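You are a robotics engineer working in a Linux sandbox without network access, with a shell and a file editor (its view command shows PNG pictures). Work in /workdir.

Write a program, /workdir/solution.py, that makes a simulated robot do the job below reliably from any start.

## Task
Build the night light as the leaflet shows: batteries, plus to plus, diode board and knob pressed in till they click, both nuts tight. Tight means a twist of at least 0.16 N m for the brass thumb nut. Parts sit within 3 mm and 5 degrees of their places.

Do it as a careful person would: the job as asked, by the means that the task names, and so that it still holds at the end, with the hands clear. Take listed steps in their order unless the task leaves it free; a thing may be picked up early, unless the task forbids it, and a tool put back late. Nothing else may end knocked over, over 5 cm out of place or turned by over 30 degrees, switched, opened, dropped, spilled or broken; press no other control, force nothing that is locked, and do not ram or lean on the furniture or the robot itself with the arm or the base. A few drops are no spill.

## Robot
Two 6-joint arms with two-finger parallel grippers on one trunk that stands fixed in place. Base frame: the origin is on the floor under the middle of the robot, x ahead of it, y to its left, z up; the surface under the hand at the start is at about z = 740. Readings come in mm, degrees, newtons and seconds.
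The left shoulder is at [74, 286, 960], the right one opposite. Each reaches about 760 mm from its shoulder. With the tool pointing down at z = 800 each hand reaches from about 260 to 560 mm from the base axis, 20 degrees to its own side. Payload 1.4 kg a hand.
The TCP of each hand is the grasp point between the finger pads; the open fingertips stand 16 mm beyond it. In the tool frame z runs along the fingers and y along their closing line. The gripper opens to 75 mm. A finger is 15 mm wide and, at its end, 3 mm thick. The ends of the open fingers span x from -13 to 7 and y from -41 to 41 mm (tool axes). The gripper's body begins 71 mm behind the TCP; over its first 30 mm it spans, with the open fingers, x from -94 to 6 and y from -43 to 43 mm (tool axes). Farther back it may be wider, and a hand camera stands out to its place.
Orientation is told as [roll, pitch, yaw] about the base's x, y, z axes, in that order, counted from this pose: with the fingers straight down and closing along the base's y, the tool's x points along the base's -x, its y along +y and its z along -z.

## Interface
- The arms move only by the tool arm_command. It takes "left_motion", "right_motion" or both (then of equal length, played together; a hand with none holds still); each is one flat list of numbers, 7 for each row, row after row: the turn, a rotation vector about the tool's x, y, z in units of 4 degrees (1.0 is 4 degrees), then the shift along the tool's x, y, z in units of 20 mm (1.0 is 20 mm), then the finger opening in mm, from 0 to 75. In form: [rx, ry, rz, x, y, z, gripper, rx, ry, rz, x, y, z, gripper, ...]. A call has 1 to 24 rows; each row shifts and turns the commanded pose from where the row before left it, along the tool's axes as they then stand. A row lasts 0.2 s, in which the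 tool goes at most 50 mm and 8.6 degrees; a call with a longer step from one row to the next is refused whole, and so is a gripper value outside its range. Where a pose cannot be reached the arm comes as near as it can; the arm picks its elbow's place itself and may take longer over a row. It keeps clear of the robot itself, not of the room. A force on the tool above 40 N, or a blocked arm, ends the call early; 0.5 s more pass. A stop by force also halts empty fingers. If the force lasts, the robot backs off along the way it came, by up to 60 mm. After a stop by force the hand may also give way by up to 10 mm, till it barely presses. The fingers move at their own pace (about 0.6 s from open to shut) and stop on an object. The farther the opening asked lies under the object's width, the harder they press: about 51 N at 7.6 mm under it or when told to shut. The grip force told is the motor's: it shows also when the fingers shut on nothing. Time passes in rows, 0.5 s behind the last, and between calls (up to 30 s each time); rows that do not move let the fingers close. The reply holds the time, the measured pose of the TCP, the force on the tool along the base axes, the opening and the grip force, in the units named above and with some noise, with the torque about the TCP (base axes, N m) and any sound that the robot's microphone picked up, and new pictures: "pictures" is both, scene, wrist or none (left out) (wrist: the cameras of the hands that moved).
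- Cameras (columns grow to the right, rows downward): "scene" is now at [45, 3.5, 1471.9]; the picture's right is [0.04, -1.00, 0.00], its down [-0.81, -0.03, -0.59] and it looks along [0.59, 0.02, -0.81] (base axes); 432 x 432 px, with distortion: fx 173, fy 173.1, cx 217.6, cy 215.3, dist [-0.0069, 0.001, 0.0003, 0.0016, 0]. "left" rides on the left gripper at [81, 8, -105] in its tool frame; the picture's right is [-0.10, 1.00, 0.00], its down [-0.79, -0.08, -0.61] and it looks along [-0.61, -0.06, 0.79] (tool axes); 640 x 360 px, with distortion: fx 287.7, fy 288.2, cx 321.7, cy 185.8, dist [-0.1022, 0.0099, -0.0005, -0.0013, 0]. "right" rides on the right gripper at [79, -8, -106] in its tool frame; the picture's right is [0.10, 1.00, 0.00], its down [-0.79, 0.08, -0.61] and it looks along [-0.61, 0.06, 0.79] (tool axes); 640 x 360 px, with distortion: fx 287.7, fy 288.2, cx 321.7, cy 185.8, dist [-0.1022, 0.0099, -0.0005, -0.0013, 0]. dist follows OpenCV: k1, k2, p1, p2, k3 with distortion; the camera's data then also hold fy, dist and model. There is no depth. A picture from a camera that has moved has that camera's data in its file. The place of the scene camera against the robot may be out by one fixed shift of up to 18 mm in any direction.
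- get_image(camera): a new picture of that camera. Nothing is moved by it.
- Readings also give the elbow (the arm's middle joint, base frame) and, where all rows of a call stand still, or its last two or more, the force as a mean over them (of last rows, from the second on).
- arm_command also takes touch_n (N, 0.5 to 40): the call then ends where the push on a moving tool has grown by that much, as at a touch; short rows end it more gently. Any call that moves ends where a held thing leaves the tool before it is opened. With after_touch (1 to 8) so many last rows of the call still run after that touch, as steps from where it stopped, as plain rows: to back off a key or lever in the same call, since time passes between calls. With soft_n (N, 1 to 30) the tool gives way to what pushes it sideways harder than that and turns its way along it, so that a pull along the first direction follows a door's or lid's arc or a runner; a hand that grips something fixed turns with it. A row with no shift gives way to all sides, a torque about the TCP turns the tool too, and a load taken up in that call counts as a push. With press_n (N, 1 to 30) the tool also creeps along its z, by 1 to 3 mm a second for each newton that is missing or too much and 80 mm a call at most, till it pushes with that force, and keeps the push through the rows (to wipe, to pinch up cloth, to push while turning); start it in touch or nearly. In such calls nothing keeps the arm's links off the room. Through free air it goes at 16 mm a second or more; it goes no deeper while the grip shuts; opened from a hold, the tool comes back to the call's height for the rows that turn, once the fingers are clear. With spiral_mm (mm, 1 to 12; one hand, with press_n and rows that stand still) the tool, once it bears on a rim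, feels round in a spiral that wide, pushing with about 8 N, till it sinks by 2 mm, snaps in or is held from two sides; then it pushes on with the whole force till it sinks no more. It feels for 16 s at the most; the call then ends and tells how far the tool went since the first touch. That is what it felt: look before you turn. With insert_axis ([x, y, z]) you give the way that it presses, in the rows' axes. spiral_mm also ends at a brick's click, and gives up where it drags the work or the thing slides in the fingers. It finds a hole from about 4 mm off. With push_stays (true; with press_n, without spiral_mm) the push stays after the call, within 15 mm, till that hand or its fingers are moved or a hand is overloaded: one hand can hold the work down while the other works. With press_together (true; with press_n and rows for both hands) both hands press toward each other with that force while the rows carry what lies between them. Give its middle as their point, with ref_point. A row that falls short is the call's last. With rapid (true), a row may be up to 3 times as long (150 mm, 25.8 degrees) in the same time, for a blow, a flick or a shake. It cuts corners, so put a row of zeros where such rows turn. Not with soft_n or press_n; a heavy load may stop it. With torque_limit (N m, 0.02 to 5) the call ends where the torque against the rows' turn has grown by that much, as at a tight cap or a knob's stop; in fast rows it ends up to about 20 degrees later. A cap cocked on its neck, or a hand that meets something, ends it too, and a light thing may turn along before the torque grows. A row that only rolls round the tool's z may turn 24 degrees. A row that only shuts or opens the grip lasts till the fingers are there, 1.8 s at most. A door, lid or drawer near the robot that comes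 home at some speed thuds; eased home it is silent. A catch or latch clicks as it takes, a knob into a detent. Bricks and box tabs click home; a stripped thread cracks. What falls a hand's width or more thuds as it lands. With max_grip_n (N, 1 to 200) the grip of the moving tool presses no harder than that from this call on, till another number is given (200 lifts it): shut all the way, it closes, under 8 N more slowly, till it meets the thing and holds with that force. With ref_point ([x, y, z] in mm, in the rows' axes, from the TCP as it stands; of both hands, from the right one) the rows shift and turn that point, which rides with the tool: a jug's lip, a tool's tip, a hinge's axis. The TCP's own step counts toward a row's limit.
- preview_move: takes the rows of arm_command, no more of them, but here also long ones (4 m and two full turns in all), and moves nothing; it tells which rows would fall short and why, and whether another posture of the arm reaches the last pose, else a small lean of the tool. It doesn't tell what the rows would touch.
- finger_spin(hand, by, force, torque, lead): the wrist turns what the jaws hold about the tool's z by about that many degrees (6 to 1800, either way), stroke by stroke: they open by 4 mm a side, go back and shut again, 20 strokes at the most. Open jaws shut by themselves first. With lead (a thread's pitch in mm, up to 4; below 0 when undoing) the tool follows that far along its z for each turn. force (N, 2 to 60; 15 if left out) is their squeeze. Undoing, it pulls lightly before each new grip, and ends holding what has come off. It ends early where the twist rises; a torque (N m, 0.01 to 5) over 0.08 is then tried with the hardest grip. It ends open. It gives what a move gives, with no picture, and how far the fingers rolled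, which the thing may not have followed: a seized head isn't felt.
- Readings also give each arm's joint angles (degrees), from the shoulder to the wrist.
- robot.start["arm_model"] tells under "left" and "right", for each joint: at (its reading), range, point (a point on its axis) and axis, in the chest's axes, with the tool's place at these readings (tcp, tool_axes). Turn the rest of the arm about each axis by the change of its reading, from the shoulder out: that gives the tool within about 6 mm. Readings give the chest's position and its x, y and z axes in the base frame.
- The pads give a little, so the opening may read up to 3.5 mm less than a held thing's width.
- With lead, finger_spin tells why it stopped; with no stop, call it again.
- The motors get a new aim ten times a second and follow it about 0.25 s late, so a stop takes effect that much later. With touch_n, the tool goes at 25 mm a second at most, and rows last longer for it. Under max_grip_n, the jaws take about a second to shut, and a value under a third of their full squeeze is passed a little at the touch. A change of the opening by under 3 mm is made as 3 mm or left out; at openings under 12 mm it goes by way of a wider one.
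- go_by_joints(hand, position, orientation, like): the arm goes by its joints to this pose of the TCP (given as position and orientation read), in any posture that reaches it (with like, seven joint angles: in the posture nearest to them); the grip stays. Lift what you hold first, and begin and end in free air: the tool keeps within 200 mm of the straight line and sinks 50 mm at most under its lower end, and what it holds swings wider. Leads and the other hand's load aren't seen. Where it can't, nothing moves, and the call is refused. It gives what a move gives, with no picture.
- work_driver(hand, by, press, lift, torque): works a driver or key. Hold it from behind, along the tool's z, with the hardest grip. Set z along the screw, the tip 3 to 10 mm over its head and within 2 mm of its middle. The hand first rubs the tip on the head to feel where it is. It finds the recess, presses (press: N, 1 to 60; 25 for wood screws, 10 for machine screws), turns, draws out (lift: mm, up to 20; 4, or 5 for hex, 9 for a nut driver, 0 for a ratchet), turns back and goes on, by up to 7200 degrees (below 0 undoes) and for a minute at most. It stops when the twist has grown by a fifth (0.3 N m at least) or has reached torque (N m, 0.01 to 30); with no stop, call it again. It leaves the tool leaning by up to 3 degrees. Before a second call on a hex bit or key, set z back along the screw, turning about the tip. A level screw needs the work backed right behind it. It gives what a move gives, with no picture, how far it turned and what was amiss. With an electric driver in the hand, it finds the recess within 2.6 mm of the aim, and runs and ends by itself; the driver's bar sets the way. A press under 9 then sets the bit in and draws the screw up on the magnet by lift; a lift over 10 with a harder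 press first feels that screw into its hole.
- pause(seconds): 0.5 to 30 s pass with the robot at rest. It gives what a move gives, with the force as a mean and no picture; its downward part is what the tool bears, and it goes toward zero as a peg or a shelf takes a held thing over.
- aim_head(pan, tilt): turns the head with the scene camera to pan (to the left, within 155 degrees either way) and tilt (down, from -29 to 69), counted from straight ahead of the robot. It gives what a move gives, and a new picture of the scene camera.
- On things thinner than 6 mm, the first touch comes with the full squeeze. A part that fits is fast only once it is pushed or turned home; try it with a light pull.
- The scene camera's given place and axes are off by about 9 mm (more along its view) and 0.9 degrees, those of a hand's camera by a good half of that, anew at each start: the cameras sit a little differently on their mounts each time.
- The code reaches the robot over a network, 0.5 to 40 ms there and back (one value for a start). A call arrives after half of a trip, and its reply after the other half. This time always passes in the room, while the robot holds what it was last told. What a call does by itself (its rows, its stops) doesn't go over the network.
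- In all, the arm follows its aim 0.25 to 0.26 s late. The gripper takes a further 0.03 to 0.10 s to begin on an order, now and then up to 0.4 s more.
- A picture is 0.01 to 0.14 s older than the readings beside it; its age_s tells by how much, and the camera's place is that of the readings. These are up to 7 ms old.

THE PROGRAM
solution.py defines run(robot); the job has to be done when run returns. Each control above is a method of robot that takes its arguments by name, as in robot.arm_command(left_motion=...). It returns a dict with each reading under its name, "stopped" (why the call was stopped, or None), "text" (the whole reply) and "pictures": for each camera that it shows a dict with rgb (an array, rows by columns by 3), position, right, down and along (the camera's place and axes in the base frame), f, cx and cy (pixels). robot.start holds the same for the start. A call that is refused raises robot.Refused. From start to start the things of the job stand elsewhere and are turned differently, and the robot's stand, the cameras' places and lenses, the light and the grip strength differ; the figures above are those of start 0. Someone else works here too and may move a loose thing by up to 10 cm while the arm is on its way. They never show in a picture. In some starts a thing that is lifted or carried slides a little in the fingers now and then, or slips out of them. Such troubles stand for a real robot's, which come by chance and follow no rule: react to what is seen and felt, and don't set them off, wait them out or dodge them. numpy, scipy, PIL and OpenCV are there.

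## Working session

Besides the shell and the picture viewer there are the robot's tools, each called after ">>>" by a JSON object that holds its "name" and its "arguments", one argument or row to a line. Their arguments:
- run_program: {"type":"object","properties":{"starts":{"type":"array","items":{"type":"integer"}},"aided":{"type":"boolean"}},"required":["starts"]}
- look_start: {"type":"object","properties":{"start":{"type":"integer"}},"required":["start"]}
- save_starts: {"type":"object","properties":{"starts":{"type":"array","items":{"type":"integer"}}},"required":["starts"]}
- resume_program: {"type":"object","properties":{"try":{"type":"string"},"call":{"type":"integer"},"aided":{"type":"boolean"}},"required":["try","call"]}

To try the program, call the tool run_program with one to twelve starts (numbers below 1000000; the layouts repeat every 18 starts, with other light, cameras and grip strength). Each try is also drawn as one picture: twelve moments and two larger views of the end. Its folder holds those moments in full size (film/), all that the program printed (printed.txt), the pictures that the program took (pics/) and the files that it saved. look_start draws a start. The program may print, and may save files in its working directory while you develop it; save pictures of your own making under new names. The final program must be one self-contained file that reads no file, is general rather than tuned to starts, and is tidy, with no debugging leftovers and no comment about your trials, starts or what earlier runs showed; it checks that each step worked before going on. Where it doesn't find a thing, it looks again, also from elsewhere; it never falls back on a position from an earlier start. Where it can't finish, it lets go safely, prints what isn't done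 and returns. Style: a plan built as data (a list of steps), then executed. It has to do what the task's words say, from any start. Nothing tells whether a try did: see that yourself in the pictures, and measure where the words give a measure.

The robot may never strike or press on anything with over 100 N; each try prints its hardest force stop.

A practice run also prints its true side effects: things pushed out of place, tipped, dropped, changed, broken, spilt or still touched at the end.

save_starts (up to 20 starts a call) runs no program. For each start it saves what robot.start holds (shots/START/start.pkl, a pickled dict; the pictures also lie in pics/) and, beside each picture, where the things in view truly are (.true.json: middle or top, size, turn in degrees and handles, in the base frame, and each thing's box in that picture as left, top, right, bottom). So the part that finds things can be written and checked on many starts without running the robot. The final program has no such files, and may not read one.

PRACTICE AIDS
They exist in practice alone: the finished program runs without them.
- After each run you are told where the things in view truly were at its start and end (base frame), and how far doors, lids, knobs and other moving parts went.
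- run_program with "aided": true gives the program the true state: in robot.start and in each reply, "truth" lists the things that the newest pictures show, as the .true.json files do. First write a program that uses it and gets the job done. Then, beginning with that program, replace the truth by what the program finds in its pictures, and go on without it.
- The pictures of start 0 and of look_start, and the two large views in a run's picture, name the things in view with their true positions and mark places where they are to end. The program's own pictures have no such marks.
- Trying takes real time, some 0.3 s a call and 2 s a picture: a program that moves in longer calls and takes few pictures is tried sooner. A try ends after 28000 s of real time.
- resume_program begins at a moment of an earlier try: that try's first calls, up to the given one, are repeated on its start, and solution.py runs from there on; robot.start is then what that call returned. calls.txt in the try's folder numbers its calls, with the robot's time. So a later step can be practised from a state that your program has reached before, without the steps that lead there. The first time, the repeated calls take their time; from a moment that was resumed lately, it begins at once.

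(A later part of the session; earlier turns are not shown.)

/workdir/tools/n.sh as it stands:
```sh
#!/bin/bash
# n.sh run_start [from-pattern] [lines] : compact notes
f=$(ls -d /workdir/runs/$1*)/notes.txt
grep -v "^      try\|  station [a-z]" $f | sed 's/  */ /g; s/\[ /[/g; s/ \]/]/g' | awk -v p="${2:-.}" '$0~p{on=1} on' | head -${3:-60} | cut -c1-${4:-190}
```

```bash
cd /workdir && cat src/m8_job.py
```

```text
# --------------------------------------------------------------- the bench

ON_TABLE = np.array([1, 1, 0.03, 0.01, 0.01, 0.5])
# Where the left hand looks over the table from: x, y, yaw and opening. The right one mirrors it.
OUTLOOKS = [(230, 430, 25, 75), (400, 480, 90, 32), (400, 400, 10, 8), (460, 300, 90, 8),
            (460, 300, -90, 8), (380, 110, -90, 8), (380, 120, -15, 8), (230, 130, -20, 8)]


class Bench:
    """The robot, what it believes about the things on the table, and its basic skills."""

    def __init__(self, robot):
        self.robot, self.belief = robot, Belief()
        self.arms = [Arm(robot, self.belief, side) for side in ("left", "right")]
        kinds = (BASE, *BOARDS, TOP, WALNUT_FRAME, WHITE_FRAME, *PANES, DIODE, BATTERY, BATTERY, NUT, NUT, KNOB)
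        self.things = [Thing(self.belief, kind) for kind in kinds]
        self.base, self.board = self.all_of(BASE, PANE_BOARD)
        self.wall, self.table = Thing(self.belief, wall_kind(0, np.zeros((0, 2)))), None
        self.obstacles = [*self.things, self.wall]
        self.fitted, self.homes, self.tried = set(), {}, {thing: [] for thing in self.things}

    def all_of(self, *kinds):
        return [thing for thing in self.things if thing.kind in kinds]

    def others(self, part):
        return [thing for thing in self.obstacles if thing is not part]

    def partner(self, arm):
        return self.arms[arm is self.arms[0]]

    def loose(self):
        """The things that still lie about."""
        return [thing for thing in self.things if thing.holder in (None, self.board)]

    # ---- looking

    def view(self, arm):
        if not arm.reply.get("pictures", {}).get(arm.side):
            arm.reply["pictures"] = self.robot.get_image(camera=arm.side)["pictures"]
        return View(arm, arm.reply["pictures"][arm.side], self.things)

    def search(self, wanted, outlooks):
        """Looks for things from some outlooks, each a free arm with a tool pose and an opening."""
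        search = Search(self.belief, self.things)
        for arm, T, opening in outlooks:
            if not arm.load and arm.room(T) > 0:
                self.travel(arm, T, grip=opening, picture=True)
                view = self.view(arm)
                if opening > 28:
                    view.track(Hand(arm))
                    view.draw_mask()
                search.add(view)
        search.find_all(wanted, self.arms)

    def overviews(self, aside):
        """Outlooks over the whole table, or others near them."""
        return [(arm, at(x - 20 * aside, arm.sign * (y - 35 * aside), 950 - 10 * aside, arm.sign * (yaw + 20 * aside)) @ DOWN, opening)
                for arm in self.arms for x, y, yaw, opening in OUTLOOKS]

    def close_views(self, thing):
        """Outlooks on the place where a thing was last."""
        target, outlooks = np.r_[thing.position[:2], TABLE_Z], []
        for arm in sorted(self.arms, key=lambda arm: np.linalg.norm(target - shoulder(arm.sign))):
            poses = [] if arm.load or len(outlooks) > 2 else [self.gaze(arm, target, 290, turn) for turn in (-75, -25, 25, 75)]
            outlooks += [(arm, T, 8) for T in poses if T is not None]
        return outlooks

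    def locate(self, wanted):
        """Looks for those of the things that are not known: first where they were, then everywhere."""
        for aside in (None, 0, 1):
            missing = [thing for thing in wanted if not thing.known]
            if missing and aside is not None:
                self.search(missing, self.overviews(aside))
            elif len(missing) == 1 and missing[0].position.any():
                self.search(missing, self.close_views(missing[0]))

    def measure_table(self):
        """The table is taken to end where the things on it end; the leaflet stands behind them."""
        corners = np.concatenate([moved(thing.pose, thing.kind.corners) for thing in self.loose() if thing.known])[:, :2]
        self.table = self.table or (np.maximum(corners.min(0), (STAND_FRONT + 10, -np.inf)), corners.max(0))
        self.wall.kind = wall_kind(self.table[1][0], corners)
        self.wall.put(at(z=TABLE_Z), np.zeros(6))

    def look_at_part(self, arm, part):
        """Updates a part that is about to be taken. The pane board guides the hand to its panes and to what they hide."""
        view, before = self.view(arm), part.position
        panes = [pane for pane in self.all_of(*PANES) if pane.holder is self.board]
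        screened = part.kind.spins is not None and any(
            hidden(before[None] + 7 * UP, arm.camera[:3, 3], pane.pose, pane.kind.solids, 10).any() for pane in panes)
        if screened or part in panes:
            if view.track(self.board, ON_TABLE * 6) is False:
                raise Trouble("the pane board is not where it was", self.board)
            seen = view.track(part, None if screened else (0.2, 4, 0.2, 2, 0.1, 0.5), part.pose, 0.45, not screened)
        else:
            seen = view.track(part, (8, 8, 2, 3, 3, 5), least=0.45 if part.kind is KNOB else 0.55)
        if not seen and not screened:
            raise Trouble(f"the {part.name} is not where it was", part)
        if np.linalg.norm(before - part.position) > 15:
            raise Trouble(f"the {part.name} has been moved")

    def look_at_base(self, arm):
        """Updates the base and the part in the hand."""
        if self.view(arm).track(self.base, ON_TABLE * 8) is False:
            raise Trouble("the base is not where it was", self.base)
        if arm.load:
            self.look_at_load(arm)

    def look_at_load(self, arm, first=False):
        """Updates the part in a hand, which may have slid between the pads."""
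        view, part, tip = self.view(arm), arm.load, arm.pose @ pose(TIP)
        if part.kind in PANES:
            # Seen edge on, a pane would not betray a slip, so its pose is worked out afresh each time.
            part.put(arm.pose @ arm.taken, (0.8, 0.25, 0.8, 0.5, 1, 0.5), arm, tip)
            view.track(part, least=0.4)
        elif view.track(part, sliding(part), tip, 0.4, not first) is False:
            raise Trouble(f"the {part.name} does not sit in the hand as it should")
        if not arm.holds():
            raise Trouble(f"the {part.name} has left the hand")

    def look_from_side(self, arm):
        """A hand's own camera hardly sees its load slide along the line of sight, so the other hand's camera has a look."""
        other, post = self.partner(arm), self.side_post(arm)
        if post is not None:
            with contextlib.suppress(Trouble):
                self.go(other, post)
                self.measure_slide(arm)
            self.park(other)

    def measure_slide(self, arm):
        """Works out from the pictures of both hands how far the part in this one has slid between the pads."""
        part, tip = arm.load, pose(TIP)
        arm.play([arm.command], picture=True)
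        own, side = self.view(arm), self.view(self.partner(arm))
        side.things = [*self.things, Hand(arm)]
        with self.belief.supposing():
            part.put(arm.pose @ arm.taken, sliding(part) * (1, 0.7, 1, 0.3, 0.7, 0.3), arm, arm.pose @ tip)
            seen = all(view.track(thing, least=least) for view, thing, least in (
                (own, self.base, 0.55), (side, self.base, 0.55), (side, part, 0.6), (own, part, 0.4)))
            slide = to_twist(inverse(tip) @ part.local @ inverse(arm.taken) @ tip) * (1, 0, 1, 0, 1, 0)
        note(f"    side {seen} slide {slide} before", to_twist(inverse(tip) @ part.local @ inverse(arm.taken) @ tip))  # dbg
        if seen:
            arm.taken = tip @ from_twist(slide) @ inverse(tip) @ arm.taken
            part.put(arm.pose @ arm.taken, (0.5, 0.35, 0.5, 0.6, 0.6, 0.6), arm, arm.pose @ tip)
            own.track(part, least=0.4)

    # ---- moving

    def travel(self, arm, goal, **options):
        """Goes to a tool pose through free air, with the other hand out of the way."""
        if not self.partner(arm).parked:
            self.park(self.partner(arm))
        if arm.room(goal) < 0:
            raise Trouble(f"the {arm.side} arm does not reach that far")
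        self.go(arm, goal, **options)

    def go(self, arm, goal, grip=None, **options):
        """The fingers take their new opening on the way, so they first have to be clear of what they stand round."""
        arm.parked = False
        if grip is not None:
            if min(clearance(arm.pose, hand_spheres(opening), self.obstacles)[0] for opening in np.linspace(arm.opening, grip, 4)) < 8:
                arm.back_out()
            arm.grip = grip
        arm.anchor()
        arm.follow(route(arm, arm.joints_for(goal), [*self.obstacles, Hand(self.partner(arm))]), **options)

    def park(self, arm):
        self.go(arm, at(270, arm.sign * 420, 950, arm.sign * 30) @ DOWN)
        arm.parked = True

    def side_post(self, arm):
        """The pose of the other hand from which its camera best sees the part in this one, and the base, or None."""
        other, part, hand = self.partner(arm), arm.load, Hand(arm)
        view = View(other, self.robot.start["pictures"][other.side], [*self.things, hand])
        spheres, sight, best = hand_spheres(other.opening), unit(part.position - arm.camera[:3, 3]), (0, None)
        for heading, dip, distance, swing, lean in itertools.product(range(0, 360, 15), (27, 42), (230, 290), (-60, 0, 60), (0, 25)):
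            ray, T = (rz(heading) @ ry(dip))[:3, 0], rz(heading) @ ry(-lean) @ rz(swing) @ DOWN
            T = shifted(T, part.position - ray * distance - (T @ other.eye)[:3, 3])
            screened = (T @ other.eye)[0, 3] < STAND_FRONT + 10
            if other.load or screened or other.room(T) < 6 or clearance(T, spheres, [*self.obstacles, hand])[0] < 25:
                continue
            joints, beside = other.joints_for(T), np.linalg.norm((moved(T, spheres[:, :3]) - arm.pose[:3, 3])[:, :2], axis=1)
            if (beside - spheres[:, 3]).min() > 110 and np.linalg.norm(other.links(joints)[:, None] - arm.links(arm.joints), axis=2).min() > 155:
                with self.belief.supposing():
                    other.motors = other.motors_for(joints)
                    worth = view.prominence(part) * view.prominence(self.base) ** 0.3
                worth *= np.linalg.norm(np.cross(ray, sight)) * (0.3 + abs(ray @ arm.pose[:3, 1]))
                best = max(best, (worth, T), key=lambda post: post[0])
        note(f"    post {best[0]}", best[0] and to_twist(best[1] @ DOWN))  # dbg
        return best[1]

    def gaze(self, arm, target, distance, turn=0):
        """A tool pose from which the camera sees a point from about so far, or None."""
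        outward = target - shoulder(arm.sign)
        heading = np.arctan2(outward[1], outward[0]) / RAD
        for lean, swing in itertools.product((0, 12, 24, 36), (0, 25, -25)):
            T = rz(heading) @ ry(-lean) @ rz(turn + swing) @ DOWN
            T = shifted(T, target - moved(T @ arm.eye, unit((0, -0.3, 1)) * distance))
            if arm.room(T) > 5 and clearance(T, hand_spheres(75), self.obstacles)[0] > 20:
                return T
        return None

    def spots(self, part):
        """Poses in which a part could be laid down with room around it."""
        kind, others = part.kind, [thing for thing in self.others(part) if thing.holder is not part]
        low, high = self.table[0] + (0 if part is self.base else 12), self.table[1]
        spots = np.array([at(x, y, TABLE_Z - kind.low[2], yaw) for x in np.arange(low[0] + kind.high[1] + 1, 540, 25)
                          for y in range(-450, 451, 25) for yaw in range(0, 360, 60 if kind.spins == 2 else 30)])
        corners = kind.corners @ spots[:, :2, :3].transpose(0, 2, 1) + spots[:, None, :2, 3]
        spots = spots[((corners > low) & (corners < high)).all((1, 2))]
        spheres = load_spheres(kind.solids[:1] if part is self.base else kind.solids, np.eye(4), 25)
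        gaps = clearance(spots, spheres, others, table=False)
        spots = spots[gaps >= np.clip(np.sort(gaps)[-40:].min(initial=18), 9, 18)]
        if part.kind in LAYERS:
            board = self.all_of(FRAME_BOARD)[0]
            rails = np.array([board.pose @ at(0, y, RAIL_TOP, yaw) for y in range(-90, 91, 10) for yaw in (0, 180)])
            spots = np.r_[spots, rails[clearance(rails, spheres, [t for t in others if t is not board], table=False) > 14]]
        return spots

    # ---- taking and leaving

    def steer(self, arm, points, targets, joints, tolerance, tries=8):
        """Nudges the wrist till points of the tool lie over their targets, both given as functions. Counts the nudges."""
        least = np.inf
        for count in range(tries + 1):
            change, miss = arm.correction(points(), targets(), joints)
            least = min(least, miss)
            if miss < tolerance or miss > least + 1.5 or count == tries:
                note(f"    steer {count} miss {miss:.2f} {change}")  # dbg
                return count
            arm.nudge(change * (0, 0, 0, 1, 1, 1))

    def grip(self, part, move, force):
        """Goes to a part and shuts the fingers on it."""
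        arm, grasp = move.arm, move.grasp

        def above(distance):
            return part.pose @ approach([grasp], distance)[0]

        def tips():
            return moved(arm.pose, [TIP])

        def on_course():
            return moved(above(distance_to(arm, part, grasp)), [TIP])
        opening, depth = min(grasp.width + 2 * move.gap, 75), part.kind.high[2] - moved(grasp.tool, TIP)[2]
        high = next((distance for distance in (max(depth + 20, 45), 45) if arm.room(above(distance)) > 3), 28)
        self.tried[part].append(move)
        self.homes.setdefault(part, part.pose)
        self.travel(arm, above(high), grip=max(opening, 45), picture=True)
        arm.way_out = part.pose[:3, :3] @ grasp.away
        self.look_at_part(arm, part)
        for _ in range(2):
            if np.linalg.norm(tips() - on_course()) > (5 if depth > 15 else 10):
                arm.glide(above(high))
        arm.glide(above(18), step=6, grip=opening, picture=True)
        self.look_at_part(arm, part)
        self.steer(arm, tips, on_course, (3, 4), 0.35 * move.gap, 3)
        if abs((tips() - on_course()) @ arm.pose[:3, 1]) > move.gap + 1:
            raise Trouble(f"the fingers do not come round the {part.name}")
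        for _ in range(3):
            if abs(distance_to(arm, part, grasp)) > 1.2:
                arm.glide(above(0), step=6)
        note("    grasp err", to_twist(inverse(above(0)) @ arm.pose))  # dbg
        if distance_to(arm, part, grasp) > 4.5:
            raise Trouble(f"the fingers do not get down to the {part.name}", part)
        arm.shut(force)
        arm.grasp = grasp
        if not arm.holds():
            raise Trouble(f"the fingers have not closed on the {part.name}", part)

    def take(self, part, move):
        """Grips a part and lifts it."""
        arm = move.arm
        self.grip(part, move, 200)
        slotted, low = part.holder is self.board, arm.pose
        self.attach(arm, part, move.grasp)
        arm.glide(shifted(low, arm.way_out * 26), step=4 if slotted else 7, picture=True)
        arm.way_out = UP
        if slotted and self.view(arm).track(self.board, ON_TABLE * 3) is False:
            arm.glide(low, step=4)
            self.let_go(arm, part.pose, ON_TABLE, self.board)
            raise Trouble(f"the board has come up with the {part.name}", self.board)
        self.look_at_load(arm, first=True)
        note("    in hand", to_twist(part.local @ move.grasp.square), arm.opening, arm.reply[arm.side + "_ft_force"])  # dbg

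    def draw_board(self, pane, move):
        """Draws the board nearer by a pane. Lifted by a leaning hand, the pane would jam in its slot."""
        arm, home = move.arm, self.homes.setdefault(self.board, self.board.pose)
        wanted = (home[:3, 3] + DRAW - self.board.position) * (1, 0, 0)
        if wanted[0] > -1:
            raise Trouble(f"the {pane.name} stands too far away", self.board)
        self.grip(pane, move, 20)
        goal = shifted(arm.pose, wanted + (-3, 0, 0))
        arm.glide(goal, step=4, learn=False)
        arm.play(np.linspace(arm.command, arm.command + arm.reaching(goal) - arm.joints, 5))
        self.board.put(shifted(self.board.pose, wanted), ON_TABLE * 3)
        arm.play([arm.resting()] * 2)
        arm.set_grip(24)
        arm.back_out()
        self.board.forget()
        self.locate([self.board])

    def attach(self, arm, part, grasp):
        """The pads centre the part and square it up; along the pads it stays as it lay."""
        tip = pose(TIP)
        slip = to_twist(inverse(arm.pose @ tip) @ part.pose @ grasp.tool @ tip)
        round_one = part.kind.spins == 2
        held = arm.pose @ tip @ from_twist(slip * (1, 0, 1, 0.3, 1, 0)) @ inverse(grasp.square @ tip)
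        sigma = (0.8, 0.35, 0.6) + ((0.5, 0.5, 0.1) if round_one else (1.2 + abs(grasp.lean) / 3, 1.2, 0.7))
        part.put(held, sigma, arm, arm.pose @ tip)
        arm.load, arm.taken = part, part.local

    def tool_for(self, arm, goal, height=0.0):
        return shifted(goal, UP * height) @ inverse(arm.load.local)

    def let_go(self, arm, place, sigma, holder=None, gap=4.0):
        """Opens the fingers and draws back from a part that now stands at the given place."""
        part, grasp = arm.load, arm.grasp
        arm.play([arm.resting()] * 2)
        arm.set_grip(grasp.width + 2 * gap)
        arm.load = None
        part.put(place, sigma, holder)
        away = place[:3, :3] @ grasp.away
        arm.glide(shifted(arm.pose, away * 26), step=7, picture=True)

    def lay_down(self, arm, goal):
        """Sets the held part down on the table."""
        part = arm.load

        def above(height):
            levelled = self.tool_for(arm, goal, height)
            return levelled if arm.room(levelled) > 0 else shifted(goal, UP * height) @ arm.grasp.square
        self.travel(arm, above(22), picture=True)
        with contextlib.suppress(Trouble):
            self.look_at_load(arm)
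        if not arm.holds():
            raise Trouble(f"the {part.name} has left the hand")
        arm.glide(above(6), step=6)
        arm.glide(above(-4), step=4, learn=False)
        place = at(*part.position[:2], goal[2, 3], yaw_of(part.pose))
        self.let_go(arm, place, ON_TABLE * 2 + (0, 0, 0.3, 0, 0, 0), gap=6)
        if not self.view(arm).track(part, ON_TABLE * 8):
            part.forget()
            self.locate([part])
        if not part.known:
            raise Trouble(f"the {part.name} does not lie where it was put")

    def put_aside(self, arm):
        """Lays the held part down nearby; a pane goes back into its holder."""
        part, grasp = arm.load, arm.grasp
        if part.kind in PANES:
            return self.lay_down(arm, self.homes[part])
        spots = self.spots(part)
        costs = reach_costs(arm, spots, [grasp], True)[:, 0] + np.linalg.norm(spots[:, :3, 3] - part.position, axis=1) / 100
        for n in costs.argsort():
            if np.isfinite(costs[n]) and crowding(spots[n], [grasp], True, 5, self.others(part))[0] < 1:
                return self.lay_down(arm, spots[n])
        raise Trouble(f"there is no room for the {part.name}")

    def free(self, arm):
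        """After a mishap, gets a hand clear of what it touches and checks that it still has its load."""
        if arm.load and not arm.holds():
            arm.load.forget()
            arm.load = None
        if not arm.load and not arm.grip:
            arm.set_grip(arm.opening + 8)
        if not arm.parked:
            arm.back_out()

    def planner(self, part):
        return Planner(self.arms, part, self.obstacles, self.tried[part])

    def carry(self, part, goals, lift=28):
        """Takes a part in a grip that serves one of the goals, by way of other spots if need be."""
        for _ in range(3):
            move = self.planner(part).plan(goals(), lift, lambda: self.spots(part))
            note(f"  {part.name}: {move.arm.side} cost {move.cost:.1f} final {move.final} gap {move.gap} tool {to_twist(move.grasp.tool @ DOWN)} goal {to_twist(move.goal)}")  # dbg
            if part.kind in PANES and not move.final:
                self.draw_board(part, move)
            else:
                self.take(part, move)
                if move.final:
                    return move
                self.lay_down(move.arm, move.goal)
            self.tried[part].pop()
        raise Trouble(f"the {part.name} cannot be brought within reach")

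    def offset(self, part, place):
        """How far a part is from its place on the base, in the base's axes."""
        local = inverse(self.base.pose) @ part.pose
        return local[:3, 3] - place[:3, 3]


def sliding(part):
    """By about how much a part may slide in the fingers, at their tips and in the tool's axes."""
    return np.array((3, 0.3, 4, 0, 0, 0) if part.kind.spins == 2 else (5, 0.5, 5, 2, 8, 2))


def distance_to(arm, part, grasp):
    """How far the fingertips still are from a grasp, along its way in."""
    return (moved(inverse(part.pose) @ arm.pose, TIP) - moved(grasp.tool, TIP)) @ grasp.away
```

```bash
cd /workdir && cat src/m9_plan.py
```

```text
# ----------------------------------------------------------------- seating

THREAD, TIGHT = 6.5, 0.22
AIMS = np.array([(0, 0), (0, 0), (1, 0), (-1, 0), (0, 1), (0, -1), (2, 0), (-2, 0), (0, 0)])


class Seat:
    """Where a part belongs on the base.

    It may be turned by any of the turns. It meets its guides at the given points of its own, drop
    millimetres above its place, and canted so that one end leads. It is on them once it has sunk by
    the catch, no more than play aside. It has to be in line when it has sunk by snug. After a miss
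    the aim is shifted by strides along and across the base.
    """

    def __init__(self, place, turns, drop, guides, catch=3.0, play=4.0, strides=(0.8, 0.7), cant=0.0, snug=0.0):
        self.places, self.guides = np.array([place @ rz(turn) for turn in turns]), np.array(guides, float)
        self.drop, self.catch, self.play, self.aims, self.snug = drop, catch, play, AIMS * strides, snug
        self.entries = [at(-way * cant / 5, 0, drop + self.guides[-1, 0] * cant * RAD) @ ry(way * cant) for way in (1, -1)]


class Landing:
    """Brings the part in a hand down to one of the places of its seat."""

    def __init__(self, bench, arm, seat, place):
        self.bench, self.arm, self.part, self.seat, self.place = bench, arm, arm.load, seat, place
        self.entry = max(seat.entries, key=lambda entry: arm.room(bench.tool_for(arm, self.goal @ entry), 50, STEADY_ELBOW))

    @property
    def goal(self):
        return self.bench.base.pose @ self.place

    @property
    def height(self):
        return self.bench.offset(self.part, self.place)[2]

    @property
    def gap(self):
        """How far the part is above the tops of its guides."""
        return self.height - self.entry[2, 3]

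    @property
    def centred(self):
        return np.linalg.norm(self.bench.offset(self.part, self.place)[:2]) < self.seat.play

    @property
    def lever(self):
        """How far the part sinks for each degree of the shoulder."""
        return RAD * (np.linalg.norm((self.part.position - shoulder(self.arm.sign))[:2]) - 20)

    def guides(self):
        return moved(self.part.pose, self.seat.guides)

    def targets(self, aim=(0, 0)):
        return moved(self.bench.base.pose @ at(*aim, -self.seat.snug) @ self.place @ self.entry, self.seat.guides)

    def look(self):
        """Looks again after the part has borne on the base."""
        self.bench.base.loosen(ON_TABLE * 0.3)
        self.arm.strain(0.15)
        self.bench.look_at_base(self.arm)

    def land(self, finish):
        """Sets the part onto its guides, aiming anew till finish has got it home from there."""
        bench, arm = self.bench, self.arm
        bench.travel(arm, bench.tool_for(arm, self.goal @ self.entry, 18), picture=True)
        bench.look_at_base(arm)
        arm.heard, failures, drifts = "", 0, [np.zeros(2)]
        for count, aim in enumerate(self.seat.aims):
            if count % 3 == 1 and self.part.kind not in LAYERS:
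                bench.look_from_side(arm)
            aim = aim - np.sum(drifts, 0) / max(count, 1)
            self.hover(aim)
            self.sink()
            drifts.append(np.clip(((self.guides() - self.targets(aim)).mean(0) @ bench.base.pose[:3, :3])[:2], -1, 1))
            note("    landed", aim, bench.offset(self.part, self.place), self.gap, truth(bench, arm, self.part))  # dbg
            if "snap" in arm.heard or self.gap < -self.seat.catch and self.centred:
                if finish():
                    return
                failures += 1
            arm.glide(shifted(arm.pose, UP * max(9, 8 - self.gap)), step=5, learn=False)
            if failures == 3:
                break
            arm.anchor()
        raise Trouble(f"the {self.part.name} does not find its way into its place")

    def hover(self, aim):
        """Holds the part where the shoulder alone would swing it onto its guides, or by the aim beside them."""
        bench, arm, joints, snug = self.bench, self.arm, (1, 3, 4, 5), self.seat.snug
        targets = functools.partial(self.targets, aim)
        for count in range(4):
            for _ in range(3):
                level = np.ptp((self.guides() - targets())[:, 2]) < 4
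                if level and 2.5 < self.gap < 8 and arm.correction(self.guides(), targets(), joints)[1] < 3.5:
                    break
                touching = arm.reaching(bench.tool_for(arm, self.goal @ self.entry, -snug))
                arm.glide(arm.chain(touching - SHOULDER * (5 + snug) / self.lever)[0], step=5)
            bench.look_at_base(arm)
            if not bench.steer(arm, self.guides, targets, joints, 0.5 if count else 0.3, 5):
                break
        note("    hover", bench.offset(self.part, self.place), self.gap, arm.motors.round(), arm.droop)  # dbg

    def sink(self):
        """Lets the shoulder down till the part bears on something, and works it in if it has not sunk."""
        arm, catch = self.arm, self.seat.catch
        lead = arm.friction[1] + (self.gap + max(catch, 1) + 3) / self.lever
        arm.play([arm.resting() + SHOULDER * lead * share for share in (0.6, 0.75, 0.9, 1, 1)])
        for _ in range(4):
            note("    sunk", self.bench.offset(self.part, self.place), self.gap, arm.reply[arm.side + "_ft_force"])  # dbg
            if self.gap < -max(catch + 0.5, 0) or arm.force[2] > 2.2:
                break
            arm.play([arm.command + SHOULDER * 0.35] * 2)
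        for count in range(3):
            if self.gap < -catch - 0.5 or count and self.gap > -min(2.5, catch / 2):
                break
            self.rub(3, 3.0 if self.part.kind in PANES else 2.4)
            note("    rubbed", self.bench.offset(self.part, self.place), self.gap, arm.reply[arm.side + "_ft_force"])  # dbg
        self.look()

    def rub(self, force, size):
        """Bears down and works the wrist round in a spiral, out to size times its friction."""
        arm, angles = self.arm, np.arange(15) * np.pi / 3
        middle = arm.resting() + arm.bearing(arm.joints, self.guides().mean(0), -UP * force) + arm.friction * SHOULDER
        ways = np.c_[np.zeros((15, 3)), np.cos(angles), np.sin(angles), np.cos(1.5 * angles)]
        arm.play([middle, *(middle + arm.friction * ways * np.linspace(1.3, size, 15)[:, None]), middle, middle])

    def lower(self):
        """Slides the part down its guides. Tells whether it has got to its place."""
        bench, arm = self.bench, self.arm
        for count in range(5):
            if self.height < 1.5:
                break
            if count > 2:
                self.rub(6, 2)
            else:
                arm.glide(bench.tool_for(arm, self.goal, max(self.height - 22, -3)), step=4, learn=False)
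            note("    lowered", bench.offset(self.part, self.place), arm.reply[arm.side + "_ft_force"])  # dbg
        self.look()
        misses = self.guides() - moved(self.goal, self.seat.guides)
        note("    down", misses.ravel())  # dbg
        return (abs(misses) < (4.5, 4.5, 9)).all() and misses[:, 2].mean() < 4.5

    def press(self):
        """Bears down on the part with growing force. Tells whether it has clicked."""
        arm = self.arm
        for force in (4, 8, 12, 17, 22, 27, 31):
            push = arm.bearing(arm.joints, self.goal[:3, 3], -UP * force)
            end = arm.resting() + push + arm.friction * np.clip(push / 1.5, -1, 1) * SHOULDER
            with contextlib.suppress(Trouble):
                arm.play([*np.linspace(arm.command, end, 4)[1:], end])
            note("    press", force, arm.reply[arm.side + "_ft_force"], arm.pose[:3, 3], sounds(arm))  # dbg
            if "snap" in arm.heard or arm.reply["stopped"] or np.linalg.norm(arm.force) > 34:
                break
        arm.play(np.linspace(arm.command, arm.resting(), 3)[1:])
        arm.strain(0.25)
        self.bench.base.loosen(ON_TABLE * 0.7)
        return "snap" in arm.heard

    def leave(self, gap=4.0):
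        """Lets go of the seated part and looks at it."""
        bench, arm, part = self.bench, self.arm, self.part
        bench.fitted.add(part)
        bench.base.kind = GROWTH.get(part.kind, bench.base.kind)
        bench.let_go(arm, self.goal, (0.4, 0.4, 0.4, 0.4, 0.3, 0.3), bench.base, gap)
        part.known = part.kind not in GROWTH
        bench.base.loosen(ON_TABLE * 0.5)
        bench.look_at_base(arm)
        seen = part.known and bench.view(arm).track(part, (4, 2, 6, 5, 8, 3), self.goal)
        note("  left", bench.offset(part, self.place), tilt_of(part.local), truth(bench, arm, part))  # dbg
        if part.kind in PANES and not (seen and self.height < 3 and tilt_of(part.local) < 5):
            bench.fitted.remove(part)
            raise Trouble(f"the {part.name} does not stand in its slot")


class Spindle:
    """One hand's strokes about a post. A nut goes down as the yaw falls."""

    def __init__(self, bench, arm, nut, seat):
        self.bench, self.arm, self.nut, self.place = bench, arm, nut, seat.places[0]
        (self.start,), (self.span,) = sweeps(arm, self.axis[None], bench.others(nut))

    @property
    def axis(self):
        return self.bench.base.pose @ self.place

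    @property
    def height(self):
        return self.bench.offset(self.nut, self.place)[2]

    @property
    def yaw(self):
        middle = self.start - self.span / 2
        return middle + wrapped(yaw_of(inverse(self.axis) @ self.arm.pose @ DOWN) - middle)

    def mount(self, height):
        """Takes the nut to be on its post, at a height over its place."""
        self.nut.put(shifted(self.axis, UP * height), np.full(6, 0.01), self.bench.base)

    def swing(self, goal, height, force, step, **options):
        """Turns the hand about the post, bearing down with a force."""
        arm, yaws = self.arm, np.linspace(self.yaw, goal, int(abs(goal - self.yaw) / step) + 2)[1:]
        tools = nut_tool(self.axis, yaws, height)
        if arm.load:
            tools = tools @ pose(moved(inverse(nut_tool(np.eye(4), 0)), (0, 0, 0)) - self.nut.local[:3, 3])
        path = arm.reaching(tools)
        arm.follow(path, np.array([arm.bearing(q, self.axis[:3, 3], -UP * force) for q in path]), False, rapid=True, **options)

    def takes_thread(self, landing):
        """Gives the held nut a first stroke, a look and a light pull. Tells whether it stays on."""
        arm = self.arm
        self.swing(self.start - self.span, THREAD - 0.5, 2.5, 12, picture=True)
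        landing.look()
        centred, before = landing.centred, arm.pose[2, 3]
        note("    turned", self.bench.offset(self.nut, self.place), self.span, truth(self.bench, arm, self.nut))  # dbg
        arm.play([arm.resting() + arm.bearing(arm.joints, self.axis[:3, 3], UP * 3.5) - arm.friction * SHOULDER] * 3)
        note("    pull", arm.pose[2, 3] - before)  # dbg
        if centred and arm.pose[2, 3] - before < 3:
            return True
        self.swing(self.start, THREAD + 10, 0, 12)
        return False

    def stroke(self, torque):
        """Goes back with open fingers, grips the nut and turns it. Tells whether the torque was reached."""
        bench, arm, height = self.bench, self.arm, self.height
        level = max(height - 3, 0)
        arm.play([arm.resting()] * 2, grip=42)
        arm.anchor()
        self.swing(self.start, level, 0, 22, picture=True)
        bench.base.loosen(ON_TABLE * 0.4)
        bench.look_at_base(arm)
        for _ in range(2):
            tool = nut_tool(self.axis, self.yaw, level)
            if (abs(tool - arm.pose)[:3, 3] > (4, 4, 3)).any():
                note("    level", (arm.pose - tool)[:3, 3])  # dbg
                arm.glide(tool, learn=False)
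        arm.shut(200)
        if abs(arm.opening - 23) > 3:
            arm.set_grip(42, picture=True)
            raise Trouble("the fingers have missed the nut", None if bench.view(arm).track(self.nut, (1, 1, 2, 0, 0, 0)) else self.nut)
        before = self.yaw
        try:
            self.swing(self.start - self.span, level - 0.3, 1, 16 if height > 1 else 10, torque_limit=torque)
        except Trouble:
            if "torque" not in (arm.reply["stopped"] or ""):
                raise
        self.mount(height - (before - self.yaw) / 360)
        note(f"    stroke {before - self.yaw:.0f} h {height:.1f} {bool(arm.reply['stopped'])}", to_twist(inverse(self.axis) @ arm.pose @ DOWN)[:3], arm.reply[arm.side + "_ft_force"], arm.reply[arm.side + "_torque"], arm.opening, arm.reply[arm.side + "_grip_force"], sounds(arm))  # dbg
        return bool(arm.reply["stopped"])


# ------------------------------------------------------------------- steps

MOVING_COST = 9.0


def fetch(bench, part, seat):
    """Takes a part in a grip that serves its seat. Gives the landing that is to follow."""
    def goals():
        return bench.base.pose @ seat.places
    if part.holder in bench.arms:
        arm = part.holder
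        costs = reach_costs(arm, goals(), [arm.grasp], True, seat.drop + 18, True)[:, 0]
        if arm.grasp.exact and np.isfinite(costs.min()):
            return Landing(bench, arm, seat, seat.places[costs.argmin()])
        bench.put_aside(arm)
    move = bench.carry(part, goals, seat.drop + 18)
    return Landing(bench, move.arm, seat, seat.places[abs(goals() - move.goal).sum((1, 2)).argmin()])


def stack(bench, part, seat):
    """Lowers a part over its posts or into its slot."""
    landing = fetch(bench, part, seat)
    landing.land(landing.lower)
    landing.leave()


def click_in(bench, part, seat):
    """Presses a part into its place till it clicks."""
    landing = fetch(bench, part, seat)
    landing.land(landing.press)
    landing.leave(2 if part.kind is BATTERY else 4)


def start_nut(bench, nut, seat):
    """Sets a nut onto its post and turns it into the thread."""
    landing = fetch(bench, nut, seat)
    spindle = Spindle(bench, landing.arm, nut, seat)
    landing.place = spindle.place @ rz(yaw_of(inverse(spindle.axis) @ nut_tool(spindle.axis, spindle.start) @ nut.local))
    landing.land(lambda: spindle.takes_thread(landing))
    spindle.mount(THREAD)
    landing.arm.load = None
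    return spindle


def return_to_nut(bench, nut, seat):
    """Brings open fingers round a nut that is on its post already."""
    spindle = max((Spindle(bench, arm, nut, seat) for arm in bench.arms), key=lambda spindle: spindle.span)
    arm, height = spindle.arm, np.clip(spindle.height, 0, THREAD)
    if spindle.span < 60:
        raise Trouble("no arm can turn the nut")
    spindle.mount(height)
    bench.travel(arm, nut_tool(spindle.axis, spindle.start, height + 25), grip=42, picture=True)
    bench.look_at_base(arm)
    arm.glide(nut_tool(spindle.axis, spindle.start, height), step=6)
    return spindle


def screw_on(bench, nut, seat):
    """Turns a nut down its post till two strokes in a row have met the torque."""
    on_post = nut.holder not in bench.arms and np.linalg.norm(bench.offset(nut, seat.places[0])[:2]) < 8
    spindle = (return_to_nut if on_post else start_nut)(bench, nut, seat)
    arm, stops = spindle.arm, 0
    while stops < 2:
        if spindle.height < -4:
            raise Trouble("the nut does not get tight")
        stops = stops + 1 if spindle.stroke(TIGHT if spindle.height > -1.5 else 0.18) else 0
    arm.set_grip(42)
    if spindle.height > 3:
        raise Trouble("the nut jams on its way", nut)
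    spindle.mount(0)
    bench.fitted.add(nut)
    arm.glide(shifted(arm.pose, UP * 26), step=7, learn=False, picture=True)
    bench.look_at_base(arm)
    note("  left", truth(bench, arm, nut))  # dbg


def choose_station(bench, steps):
    """The move of the base that serves the steps ahead best, or None if it is as good where it stands."""
    stations = np.r_[bench.base.pose[None], bench.spots(bench.base)]
    standing = [pane for pane in bench.all_of(*PANES) if pane.known]
    cramped = np.maximum(30 - clearance(stations, np.array([(x, 0, 70, 75) for x in (-POST_X, 0, POST_X)]), standing, False), 0) / 15
    ahead = 0
    for step in reversed(steps):
        part = step.part(bench)
        if part.known and part in bench.loose():
            planner, places = bench.planner(part), step.seat.places[:1 if part.kind is NUT else None:3 if part.kind is KNOB else 1]
            costs = np.min([planner.estimate(stations @ place, step.seat.drop + 18) for place in places], 0)
            here = ahead + np.minimum(costs, 60) + cramped
            note(f"    station {part.name} now {costs[0]:.1f} best {costs.min():.1f}")  # dbg
            ahead = here if step is steps[0] or step.kind in PANES[1:] else np.minimum(here, here.min() + MOVING_COST + 4)
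    mover = bench.planner(bench.base)
    costs = mover.taking[:, None] + MOVING_COST + ahead[:, None]
    few = (costs + mover.reach(stations, exact=True)).min((0, 2)).argsort()[:12]
    move = mover.move(costs[:, few] + mover.placing(stations[few], 28), stations[few], True)
    note(f"  station {len(stations)} {to_twist(move.goal)} {ahead[0]:.1f} {move.cost:.1f}")  # dbg
    return move if move.cost < ahead[0] else None


def bring_base_within_reach(bench, steps):
    """Moves the base if that pays, unless the next part is in a hand or lies on it."""
    laden = heights(steps[0].part(bench).position[None], [bench.base])[0] > TABLE_Z
    move = None if laden or any(arm.load for arm in bench.arms) else choose_station(bench, steps)
    if move:
        note(f"  base: {move.arm.side} cost {move.grasp.cost:.1f} final True")  # dbg
        bench.take(bench.base, move)
        bench.lay_down(move.arm, move.goal)
        bench.tried[bench.base].pop()


# -------------------------------------------------------------------- plan

class Step(NamedTuple):
    text: str
    action: Callable
    kind: Kind
    number: int
    seat: Seat

    def part(self, bench):
        return bench.all_of(self.kind)[self.number]


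def seat_of_battery(y):
    return Seat(at(CLIP_X, y, CLIP_FLOOR + 7), (0,), 10.3, [(-25, 0, -7), (25, 0, -7)], 1)


def seat_of_layer(count, turns, top=POST_TOP):
    level, above_posts = DECK + count * LAYER, top - POST_TOP
    return Seat(at(z=level), turns, top - level, [(-POST_X, 0, 0), (POST_X, 0, 0)], above_posts + 3, snug=above_posts)


def seat_of_nut(x):
    return Seat(at(x, 0, DECK + 3 * LAYER), range(0, 360, 30), POST_TOP - DECK - 3 * LAYER, [(0, 0, 0)], -2, 1.8)


def seat_of_pane(y):
    return Seat(at(SLOT_X, y, DECK + 3 * LAYER - 18), (0,), 18, [(-39, 0, 0), (39, 0, 0)], 7.5, strides=(1.5, 0.6), cant=4)


PLAN = [
    Step("first battery, plus to plus", click_in, BATTERY, 0, seat_of_battery(CLIP_Y)),
    Step("second battery, plus to plus", click_in, BATTERY, 1, seat_of_battery(-CLIP_Y)),
    Step("diode board", click_in, DIODE, 0, Seat(at(SLOT_X, 0, DECK), (0, 180), 8.5, [(-35, 0, 0), (35, 0, 0)], 1.5)),
    Step("walnut frame", stack, WALNUT_FRAME, 0, seat_of_layer(0, (0, 180))),
    Step("white frame", stack, WHITE_FRAME, 0, seat_of_layer(1, (0, 180))),
    Step("top plate", stack, TOP, 0, seat_of_layer(2, (0,), SHAFT_TOP)),
    Step("first nut", screw_on, NUT, 0, seat_of_nut(POST_X)),
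    Step("second nut", screw_on, NUT, 1, seat_of_nut(-POST_X)),
    Step("knob", click_in, KNOB, 0, Seat(at(SHAFT_X, 0, 45.5), range(0, 360, 30), 9.5, [(0, 0, 0)])),
    Step("orange pane", stack, ORANGE_PANE, 0, seat_of_pane(-SLOT_PITCH)),
    Step("green pane", stack, GREEN_PANE, 0, seat_of_pane(0)),
    Step("blue pane", stack, BLUE_PANE, 0, seat_of_pane(SLOT_PITCH)),
]
TRIES, TIME_LIMIT = 9, 3000


def recover(bench, trouble, thorough):
    """Gets the hands clear after a mishap, and finds again what may have moved."""
    for arm in bench.arms:
        bench.free(arm)
    lost = getattr(trouble, "lost", None)
    if lost:
        lost.forget()
    for arm in bench.arms:
        if arm.load and arm.load.kind not in PANES and (lost is not bench.base or thorough):
            bench.locate([bench.base])
            bench.put_aside(arm)
    if thorough:
        for thing in bench.loose():
            thing.forget()
        bench.locate(bench.loose())


def execute(bench, steps):
    """Does the first of the steps, trying anew after mishaps. Tells whether it is done."""
    step, trouble, missing = steps[0], None, False
    part = step.part(bench)
    for count in range(TRIES):
        if count and max(arm.reply["time_s"] for arm in bench.arms) > TIME_LIMIT:
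            break
        try:
            note(f"== {step.text} try {count} call {bench.robot.n} t {max(arm.reply['time_s'] for arm in bench.arms):.0f}")  # dbg
            snapshot(bench, len(steps))  # dbg
            if trouble:
                recover(bench, trouble, thorough=missing or count % 3 == 0)
            if part in bench.fitted:
                return True
            if bench.table is None:
                bench.locate(bench.loose())
            bench.locate([bench.base, bench.board, part])
            missed_before, missing = missing, not (bench.base.known and part.known)
            if missing and missed_before:
                break
            if missing:
                raise Trouble(f"the {part.name if bench.base.known else 'base'} is nowhere to be seen")
            bench.measure_table()
            if step.kind not in PANES[1:]:
                bring_base_within_reach(bench, steps)
            step.action(bench, part, step.seat)
            return True
        except (Trouble, bench.robot.Refused) as mishap:
            trouble = mishap
            print(f"{step.text}: {trouble}")
            note(f"TROUBLE call {bench.robot.n}: {trouble}")  # dbg
    return part in bench.fitted


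def withdraw(bench):
    """Lays down whatever is still held and takes the hands away."""
    for arm in bench.arms:
        for action in (bench.free, bench.put_aside, bench.park):
            with contextlib.suppress(Trouble, bench.robot.Refused):
                if arm.load if action == bench.put_aside else not arm.parked:
                    action(arm)


def run(robot):
    bench, steps = Bench(robot), list(PLAN)
    while steps and execute(bench, steps):
        steps.pop(0)
    withdraw(bench)
    print("Not done: " + "; ".join(step.text for step in steps) if steps else "The night light is built.")
```

```bash
cd /workdir && tools/n.sh 038_start95 "== (first|second) nut|landed|turned|pull|TROUBLE|nut:|in hand|side|hover" 70 200; echo; tools/n.sh 038_start94 "== (first|second) nut|landed|turned|pull|TROUBLE|nut:|in hand|side" 70 200
```

```text
 in hand [-1.81 -0.11 1.09 -0.07 -0.39 0.54] 57.9 [0.6, -0.3, -9.4]
 [49l] base True 0.91/184/0.7 slip 0 
 [54l] base True 0.95/323/1.1 slip 0 
 battery: left cost 3.3 final True gap 8.0 tool [-17.17 0. 14.18 0. -20. 0.] goal [308.75 212.03 768.25 0. 0. -89.66]
 [56l] battery True 0.93/65/0.7 slip 0 
 [57l] battery True 0.88/61/0.9 slip 0 
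 steer 2 miss 0.89 [0. 0. 0. 0.18 -0.1 0.]
 grasp err [-0.26 0.03 -0.82 0.06 0.18 -0.24]
 [63l] battery True 1.00/18/0.9 slip 0 
 in hand [-0.58 -0.14 0.29 -0.06 0.18 -0.2] 13.0 [-0.2, -1.5, -2.0]
 [65l] base True 0.87/244/1.3 slip 0 
 [65l] battery True 0.95/18/0.8 slip 0 
 [67l] base True 0.87/220/1.0 slip 0 
 [67l] battery True 0.84/16/0.8 slip 0 
 steer 2 miss 0.29 [0. 1.2 0. 0.06 -0.02 -0.11]
 [70l] base True 0.89/228/2.4 slip 0 
 [70l] battery True 0.95/18/1.2 slip 0 
 steer 3 miss 0.27 [0. 1.18 0. -0.01 -0.08 -0.05]
 [74l] base True 0.89/225/0.7 slip 0 
 [74l] battery True 0.84/16/0.9 slip 0 
 steer 0 miss 0.29 [0. 1.18 0. 0.03 -0.08 -0.04]
 hover [0.58 3.74 15.51] 5.209383028453431 [13. 13. 136. 28. 72. -76.] [-0.08 -0.59 -0.14 -0.14 0.02 0.05]
 sunk [0.09 -0.39 9.52] -0.7786229344900448 [-1.3, 0.2, 4.1]
 rubbed [-0.09 -2.51 8.32] -1.981579470343945 [-1.5, -0.7, 0.9]
 [77l] base True 0.92/208/0.7 slip 0 
 [77l] battery True 0.90/18/0.6 slip 0 
 landed [0. 0.] [0.29 -3.09 8.39] -1.91454146934268 TRUE [-63. 8. 35.] yaw 0.0 tilt 3 base [297.0, 149.0, 769.0] -90.0
 press 4 [-0.5, -0.3, 0.1] [306.09 229.5 790.85] []
 press 8 [1.1, -0.4, 5.6] [304.65 229.86 788.81] []
 press 12 [0.2, -0.1, 12.3] [304.75 230.03 788.7] []
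 press 17 [0.5, 0.9, 16.8] [304.42 230.17 788.4] []
 press 22 [1.0, -0.2, 20.4] [303.69 230.6 787.18] []
 press 27 [1.6, -1.2, 22.3] [299.72 231.73 783.49] []
 press 31 [2.5, -1.9, 23.5] [302.56 231.55 776.87] ['heard: snap']
 [88l] base True 0.86/222/0.3 slip 0 
 [88l] battery True 0.84/54/1.7 slip 0.25 
 left [0.23 -0.49 1.15] 3.9847477484191236 TRUE [-62. 11. 27.] yaw 0.0 tilt 8 base [297.0, 149.0, 769.0] -90.0
== second battery, plus to plus try 0 call 88 t 180
 station 247 [297.93 150. 743.17 0. -0. -89.56] 32.8 41.8
 battery: left cost 4.8 final True gap 8.0 tool [-11.65 -0. 13.75 15.69 -0. 179.32] goal [285.95 211.9 768.37 0. -0. -89.56]
 [90l] battery True 0.91/68/0.5 slip 0 
 [91l] battery True 0.89/66/0.7 slip 0 
 steer 0 miss 1.21 [0. 0. 0. 0.26 -0.08 0.]
 grasp err [-0.03 0.59 0.31 -0.01 -0.08 -0.09]
 [95l] battery True 0.79/37/0.9 slip 0 
 in hand [-0.13 -0.26 -0.32 -0.02 0.66 -0.13] 13.3 [0.1, 0.1, -0.7]
 [97l] base True 0.95/181/1.1 slip 0 
 [97l] battery True 0.89/42/3.5 slip 0 
 [99l] base True 0.97/180/1.3 slip 0 
 [99l] battery True 0.89/40/3.0 slip 0 
 steer 5 miss 0.09 [0. 1.2 0. 0.02 -0.02 -0.]
 [105l] base True 0.97/180/1.9 slip 0 
 [105l] battery True 0.87/41/2.8 slip 0 
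 steer 3 miss 0.21 [0. 1.06 0. -0.01 0.06 -0.]
 [109l] base True 0.98/185/1.8 slip 0 
 [109l] battery True 0.87/41/2.9 slip 0 
 steer 1 miss 0.34 [0. 1.11 0. 0.02 -0.1 0.03]
 [111l] base True 0.97/180/1.3 slip 0 
 [111l] battery True 0.87/41/2.8 slip 0 
 steer 0 miss 0.19 [0. 1.09 0. 0.02 0.03 0.14]
 hover [1.03 3.2 14.75] 4.446866587043473 [16. 11. 138. 35. 101. 107.] [0.13 -0.64 -0.52 0.15 -0.09 0.12]
 sunk [-0.48 -2.56 7.1] -3.203945324815436 [-0.9, 0.3, 1.2]
 [113l] base True 0.97/168/0.6 slip 0 
 [113l] battery True 0.83/39/2.5 slip 0 
 landed [0. 0.] [-0.66 -2.79 7.05] -3.2545944717198836 TRUE [-62. -15. 34.] yaw 0.0 tilt 2 base [297.0, 149.0, 769.0] -90.0
 press 4 [0.4, -0.2, 0.0] [283.57 224.49 788.72] []
 press 8 [0.3, 0.3, 3.8] [282.73 224.8 786.82] []
 press 12 [1.2, -0.5, 5.3] [284.92 224.43 782.62] ['heard: snap']
 [120l] base True 0.95/175/0.8 slip 0 
 [120l] battery True 0.87/54/2.1 slip 0 

 in hand [1.36 0.01 0.98 0.14 0.37 0.14] 57.8 [0.8, 0.3, -9.3]
TROUBLE call 49: the left arm has stopped short: stopped in row 7 (left hand): the held thing left the tool; the commanded pose is now the measured one
== first battery, plus to plus try 1 call 49 t 126
 found base True [382.51 119.71 743.01 0. 0.01 136.46] [1520. 70.]
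 station 237 [325.57 75. 743. 0. 0. -90.] 58.3 54.1
 base: right cost 0.0 final True
 [64r] base True 0.95/385/2.5 slip 0 
 [66r] base True 1.00/265/1.2 slip 0 
 steer 1 miss 2.78 [0. 0. 0. -0.6 -0.23 0.]
 grasp err [-1.95 1.31 -0.42 -0.23 -0.16 0.18]
 [73r] base True 0.96/199/1.0 slip 0 
 in hand [1.65 -0.07 0.13 -0.14 0.16 -0.1] 57.8 [0.1, -0.4, -8.1]
 [76r] base True 0.95/197/0.7 slip 0 
 [81r] base True 0.95/308/1.9 slip 0 
 battery: right cost 3.3 final True gap 8.0 tool [17.17 -0. 14.18 31.26 -0. 177.27] goal [339.33 137.71 768.44 0. -0. -90.04]
 [83r] battery True 0.79/56/2.0 slip 0 
 [84r] battery True 0.79/56/1.3 slip 0 
 steer 0 miss 0.70 [0. 0. 0. 0.14 -0.07 0.]
 grasp err [0.09 -0.71 0.42 -0.11 0.11 0.03]
 [88r] battery True 0.50/11/1.6 slip 0 
 in hand [-0.54 -0.1 -0.46 -0.26 -0.28 -0.75] 13.0 [-0.5, 0.8, -2.9]
 [90r] base True 0.96/231/0.8 slip 0 
 [90r] battery True 1.00/22/3.9 slip 0 
 [92r] base True 0.95/223/1.0 slip 0 
 [92r] battery True 0.95/21/4.1 slip 0 
 steer 4 miss 0.28 [0. 0.89 0. -0.03 0.07 -0.02]
 [97r] base True 0.96/226/1.7 slip 0 
 [97r] battery True 0.95/21/4.2 slip 0 
 steer 1 miss 0.31 [0. 0.81 0. -0.04 0.07 0.]
 [99r] base True 0.97/231/0.8 slip 0 
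 [99r] battery True 0.95/21/4.1 slip 0 
 steer 1 miss 0.31 [0. 0.77 0. -0.01 -0.09 0.03]
 [101r] base True 0.96/225/0.7 slip 0 
 [101r] battery True 0.95/21/4.2 slip 0 
 steer 0 miss 0.20 [0. 0.77 0. -0.03 -0.05 0.02]
 hover [-1.8 1.33 16.84] 6.544613048968813 [56. 50. 74. 34. 77. -29.] [-0.23 0. -0.38 -0.05 -0.13 -0.19]
 sunk [1.38 -0.53 7.69] -2.6121459154362583 [-2.8, -2.2, 2.3]
 [103r] base True 0.93/204/0.8 slip 0 
 [103r] battery True 0.77/17/1.6 slip 0 
 landed [0. 0.] [0.62 -0.35 8.49] -1.80639584423227 TRUE [-60. 12. 35.] yaw 0.0 tilt 4 base [328.0, 76.0, 769.0] -90.0
 press 4 [-2.4, 0.3, 4.0] [338.77 121.08 786.47] []
 press 8 [-1.0, 0.4, 7.6] [338.1 120.81 779.57] ['heard: snap']
 [109r] base True 0.93/215/0.5 slip 0 
 [109r] battery True 0.80/39/2.1 slip 0 
 left [-0.13 0.09 0.24] 0.6095363985847885 TRUE [-62. 12. 26.] yaw 0.0 tilt 4 base [328.0, 76.0, 769.0] -90.0
== second battery, plus to plus try 0 call 109 t 225
 station 237 [327.84 75.7 743.27 -0. 0. -89.91] 41.7 50.7
 battery: right cost 6.6 final True gap 8.0 tool [16.35 -0. 13.75 15.69 -0. 179.32] goal [316.24 137.68 768.48 -0. 0. -89.91]
 [112r] battery True 0.85/62/1.3 slip 0 
 [113r] battery True 0.90/65/2.1 slip 0 
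 steer 2 miss 1.21 [0. 0. 0. 0.2 -0.25 0.]
 grasp err [-1.03 0.34 0.08 -0.08 0.12 0.08]
 [120r] battery True 1.00/23/2.7 slip 0 
 in hand [0.59 0.03 0.03 0.14 0.5 0.61] 13.0 [0.0, -0.6, -1.5]
 [123r] base True 0.96/213/1.0 slip 0 
 [123r] battery True 1.00/23/3.1 slip 0 
 [125r] base True 0.98/204/0.9 slip 0 
 [125r] battery True 1.00/23/3.0 slip 0 
 steer 2 miss 0.09 [0. 0.6 0. 0.01 -0. -0.12]
 [128r] base True 0.98/206/1.4 slip 0 
 [128r] battery True 1.00/23/3.1 slip 0 
 steer 0 miss 0.40 [0. 0.55 0. 0.04 0.09 -0.09]
 hover [-1.76 0.56 14.9] 4.6032537714725095 [61. 55. 63. 47. 82. -27.] [-0.08 -0.36 -0.27 -0.02 0.06 0.03]
 sunk [-1.37 -0.25 13.3] 3.0047682641792335 [-0.3, -0.4, 1.4]
 sunk [0.19 -0.81 6.78] -3.5226963119093853 [-0.5, -0.9, 0.8]
 [131r] base True 0.97/196/0.5 slip 0 
 [131r] battery True 0.78/18/1.5 slip 0 
 landed [0. 0.] [-0.23 -0.39 7.1] -3.204176179731917 TRUE [-62. -12. 33.] yaw 1.0 tilt 1 base [328.0, 76.0, 769.0] -90.0
 press 4 [-1.0, -1.6, 1.4] [315.17 122.38 787.61] []
 press 8 [-0.7, -2.7, 5.8] [314.6 122.14 782.97] []
```

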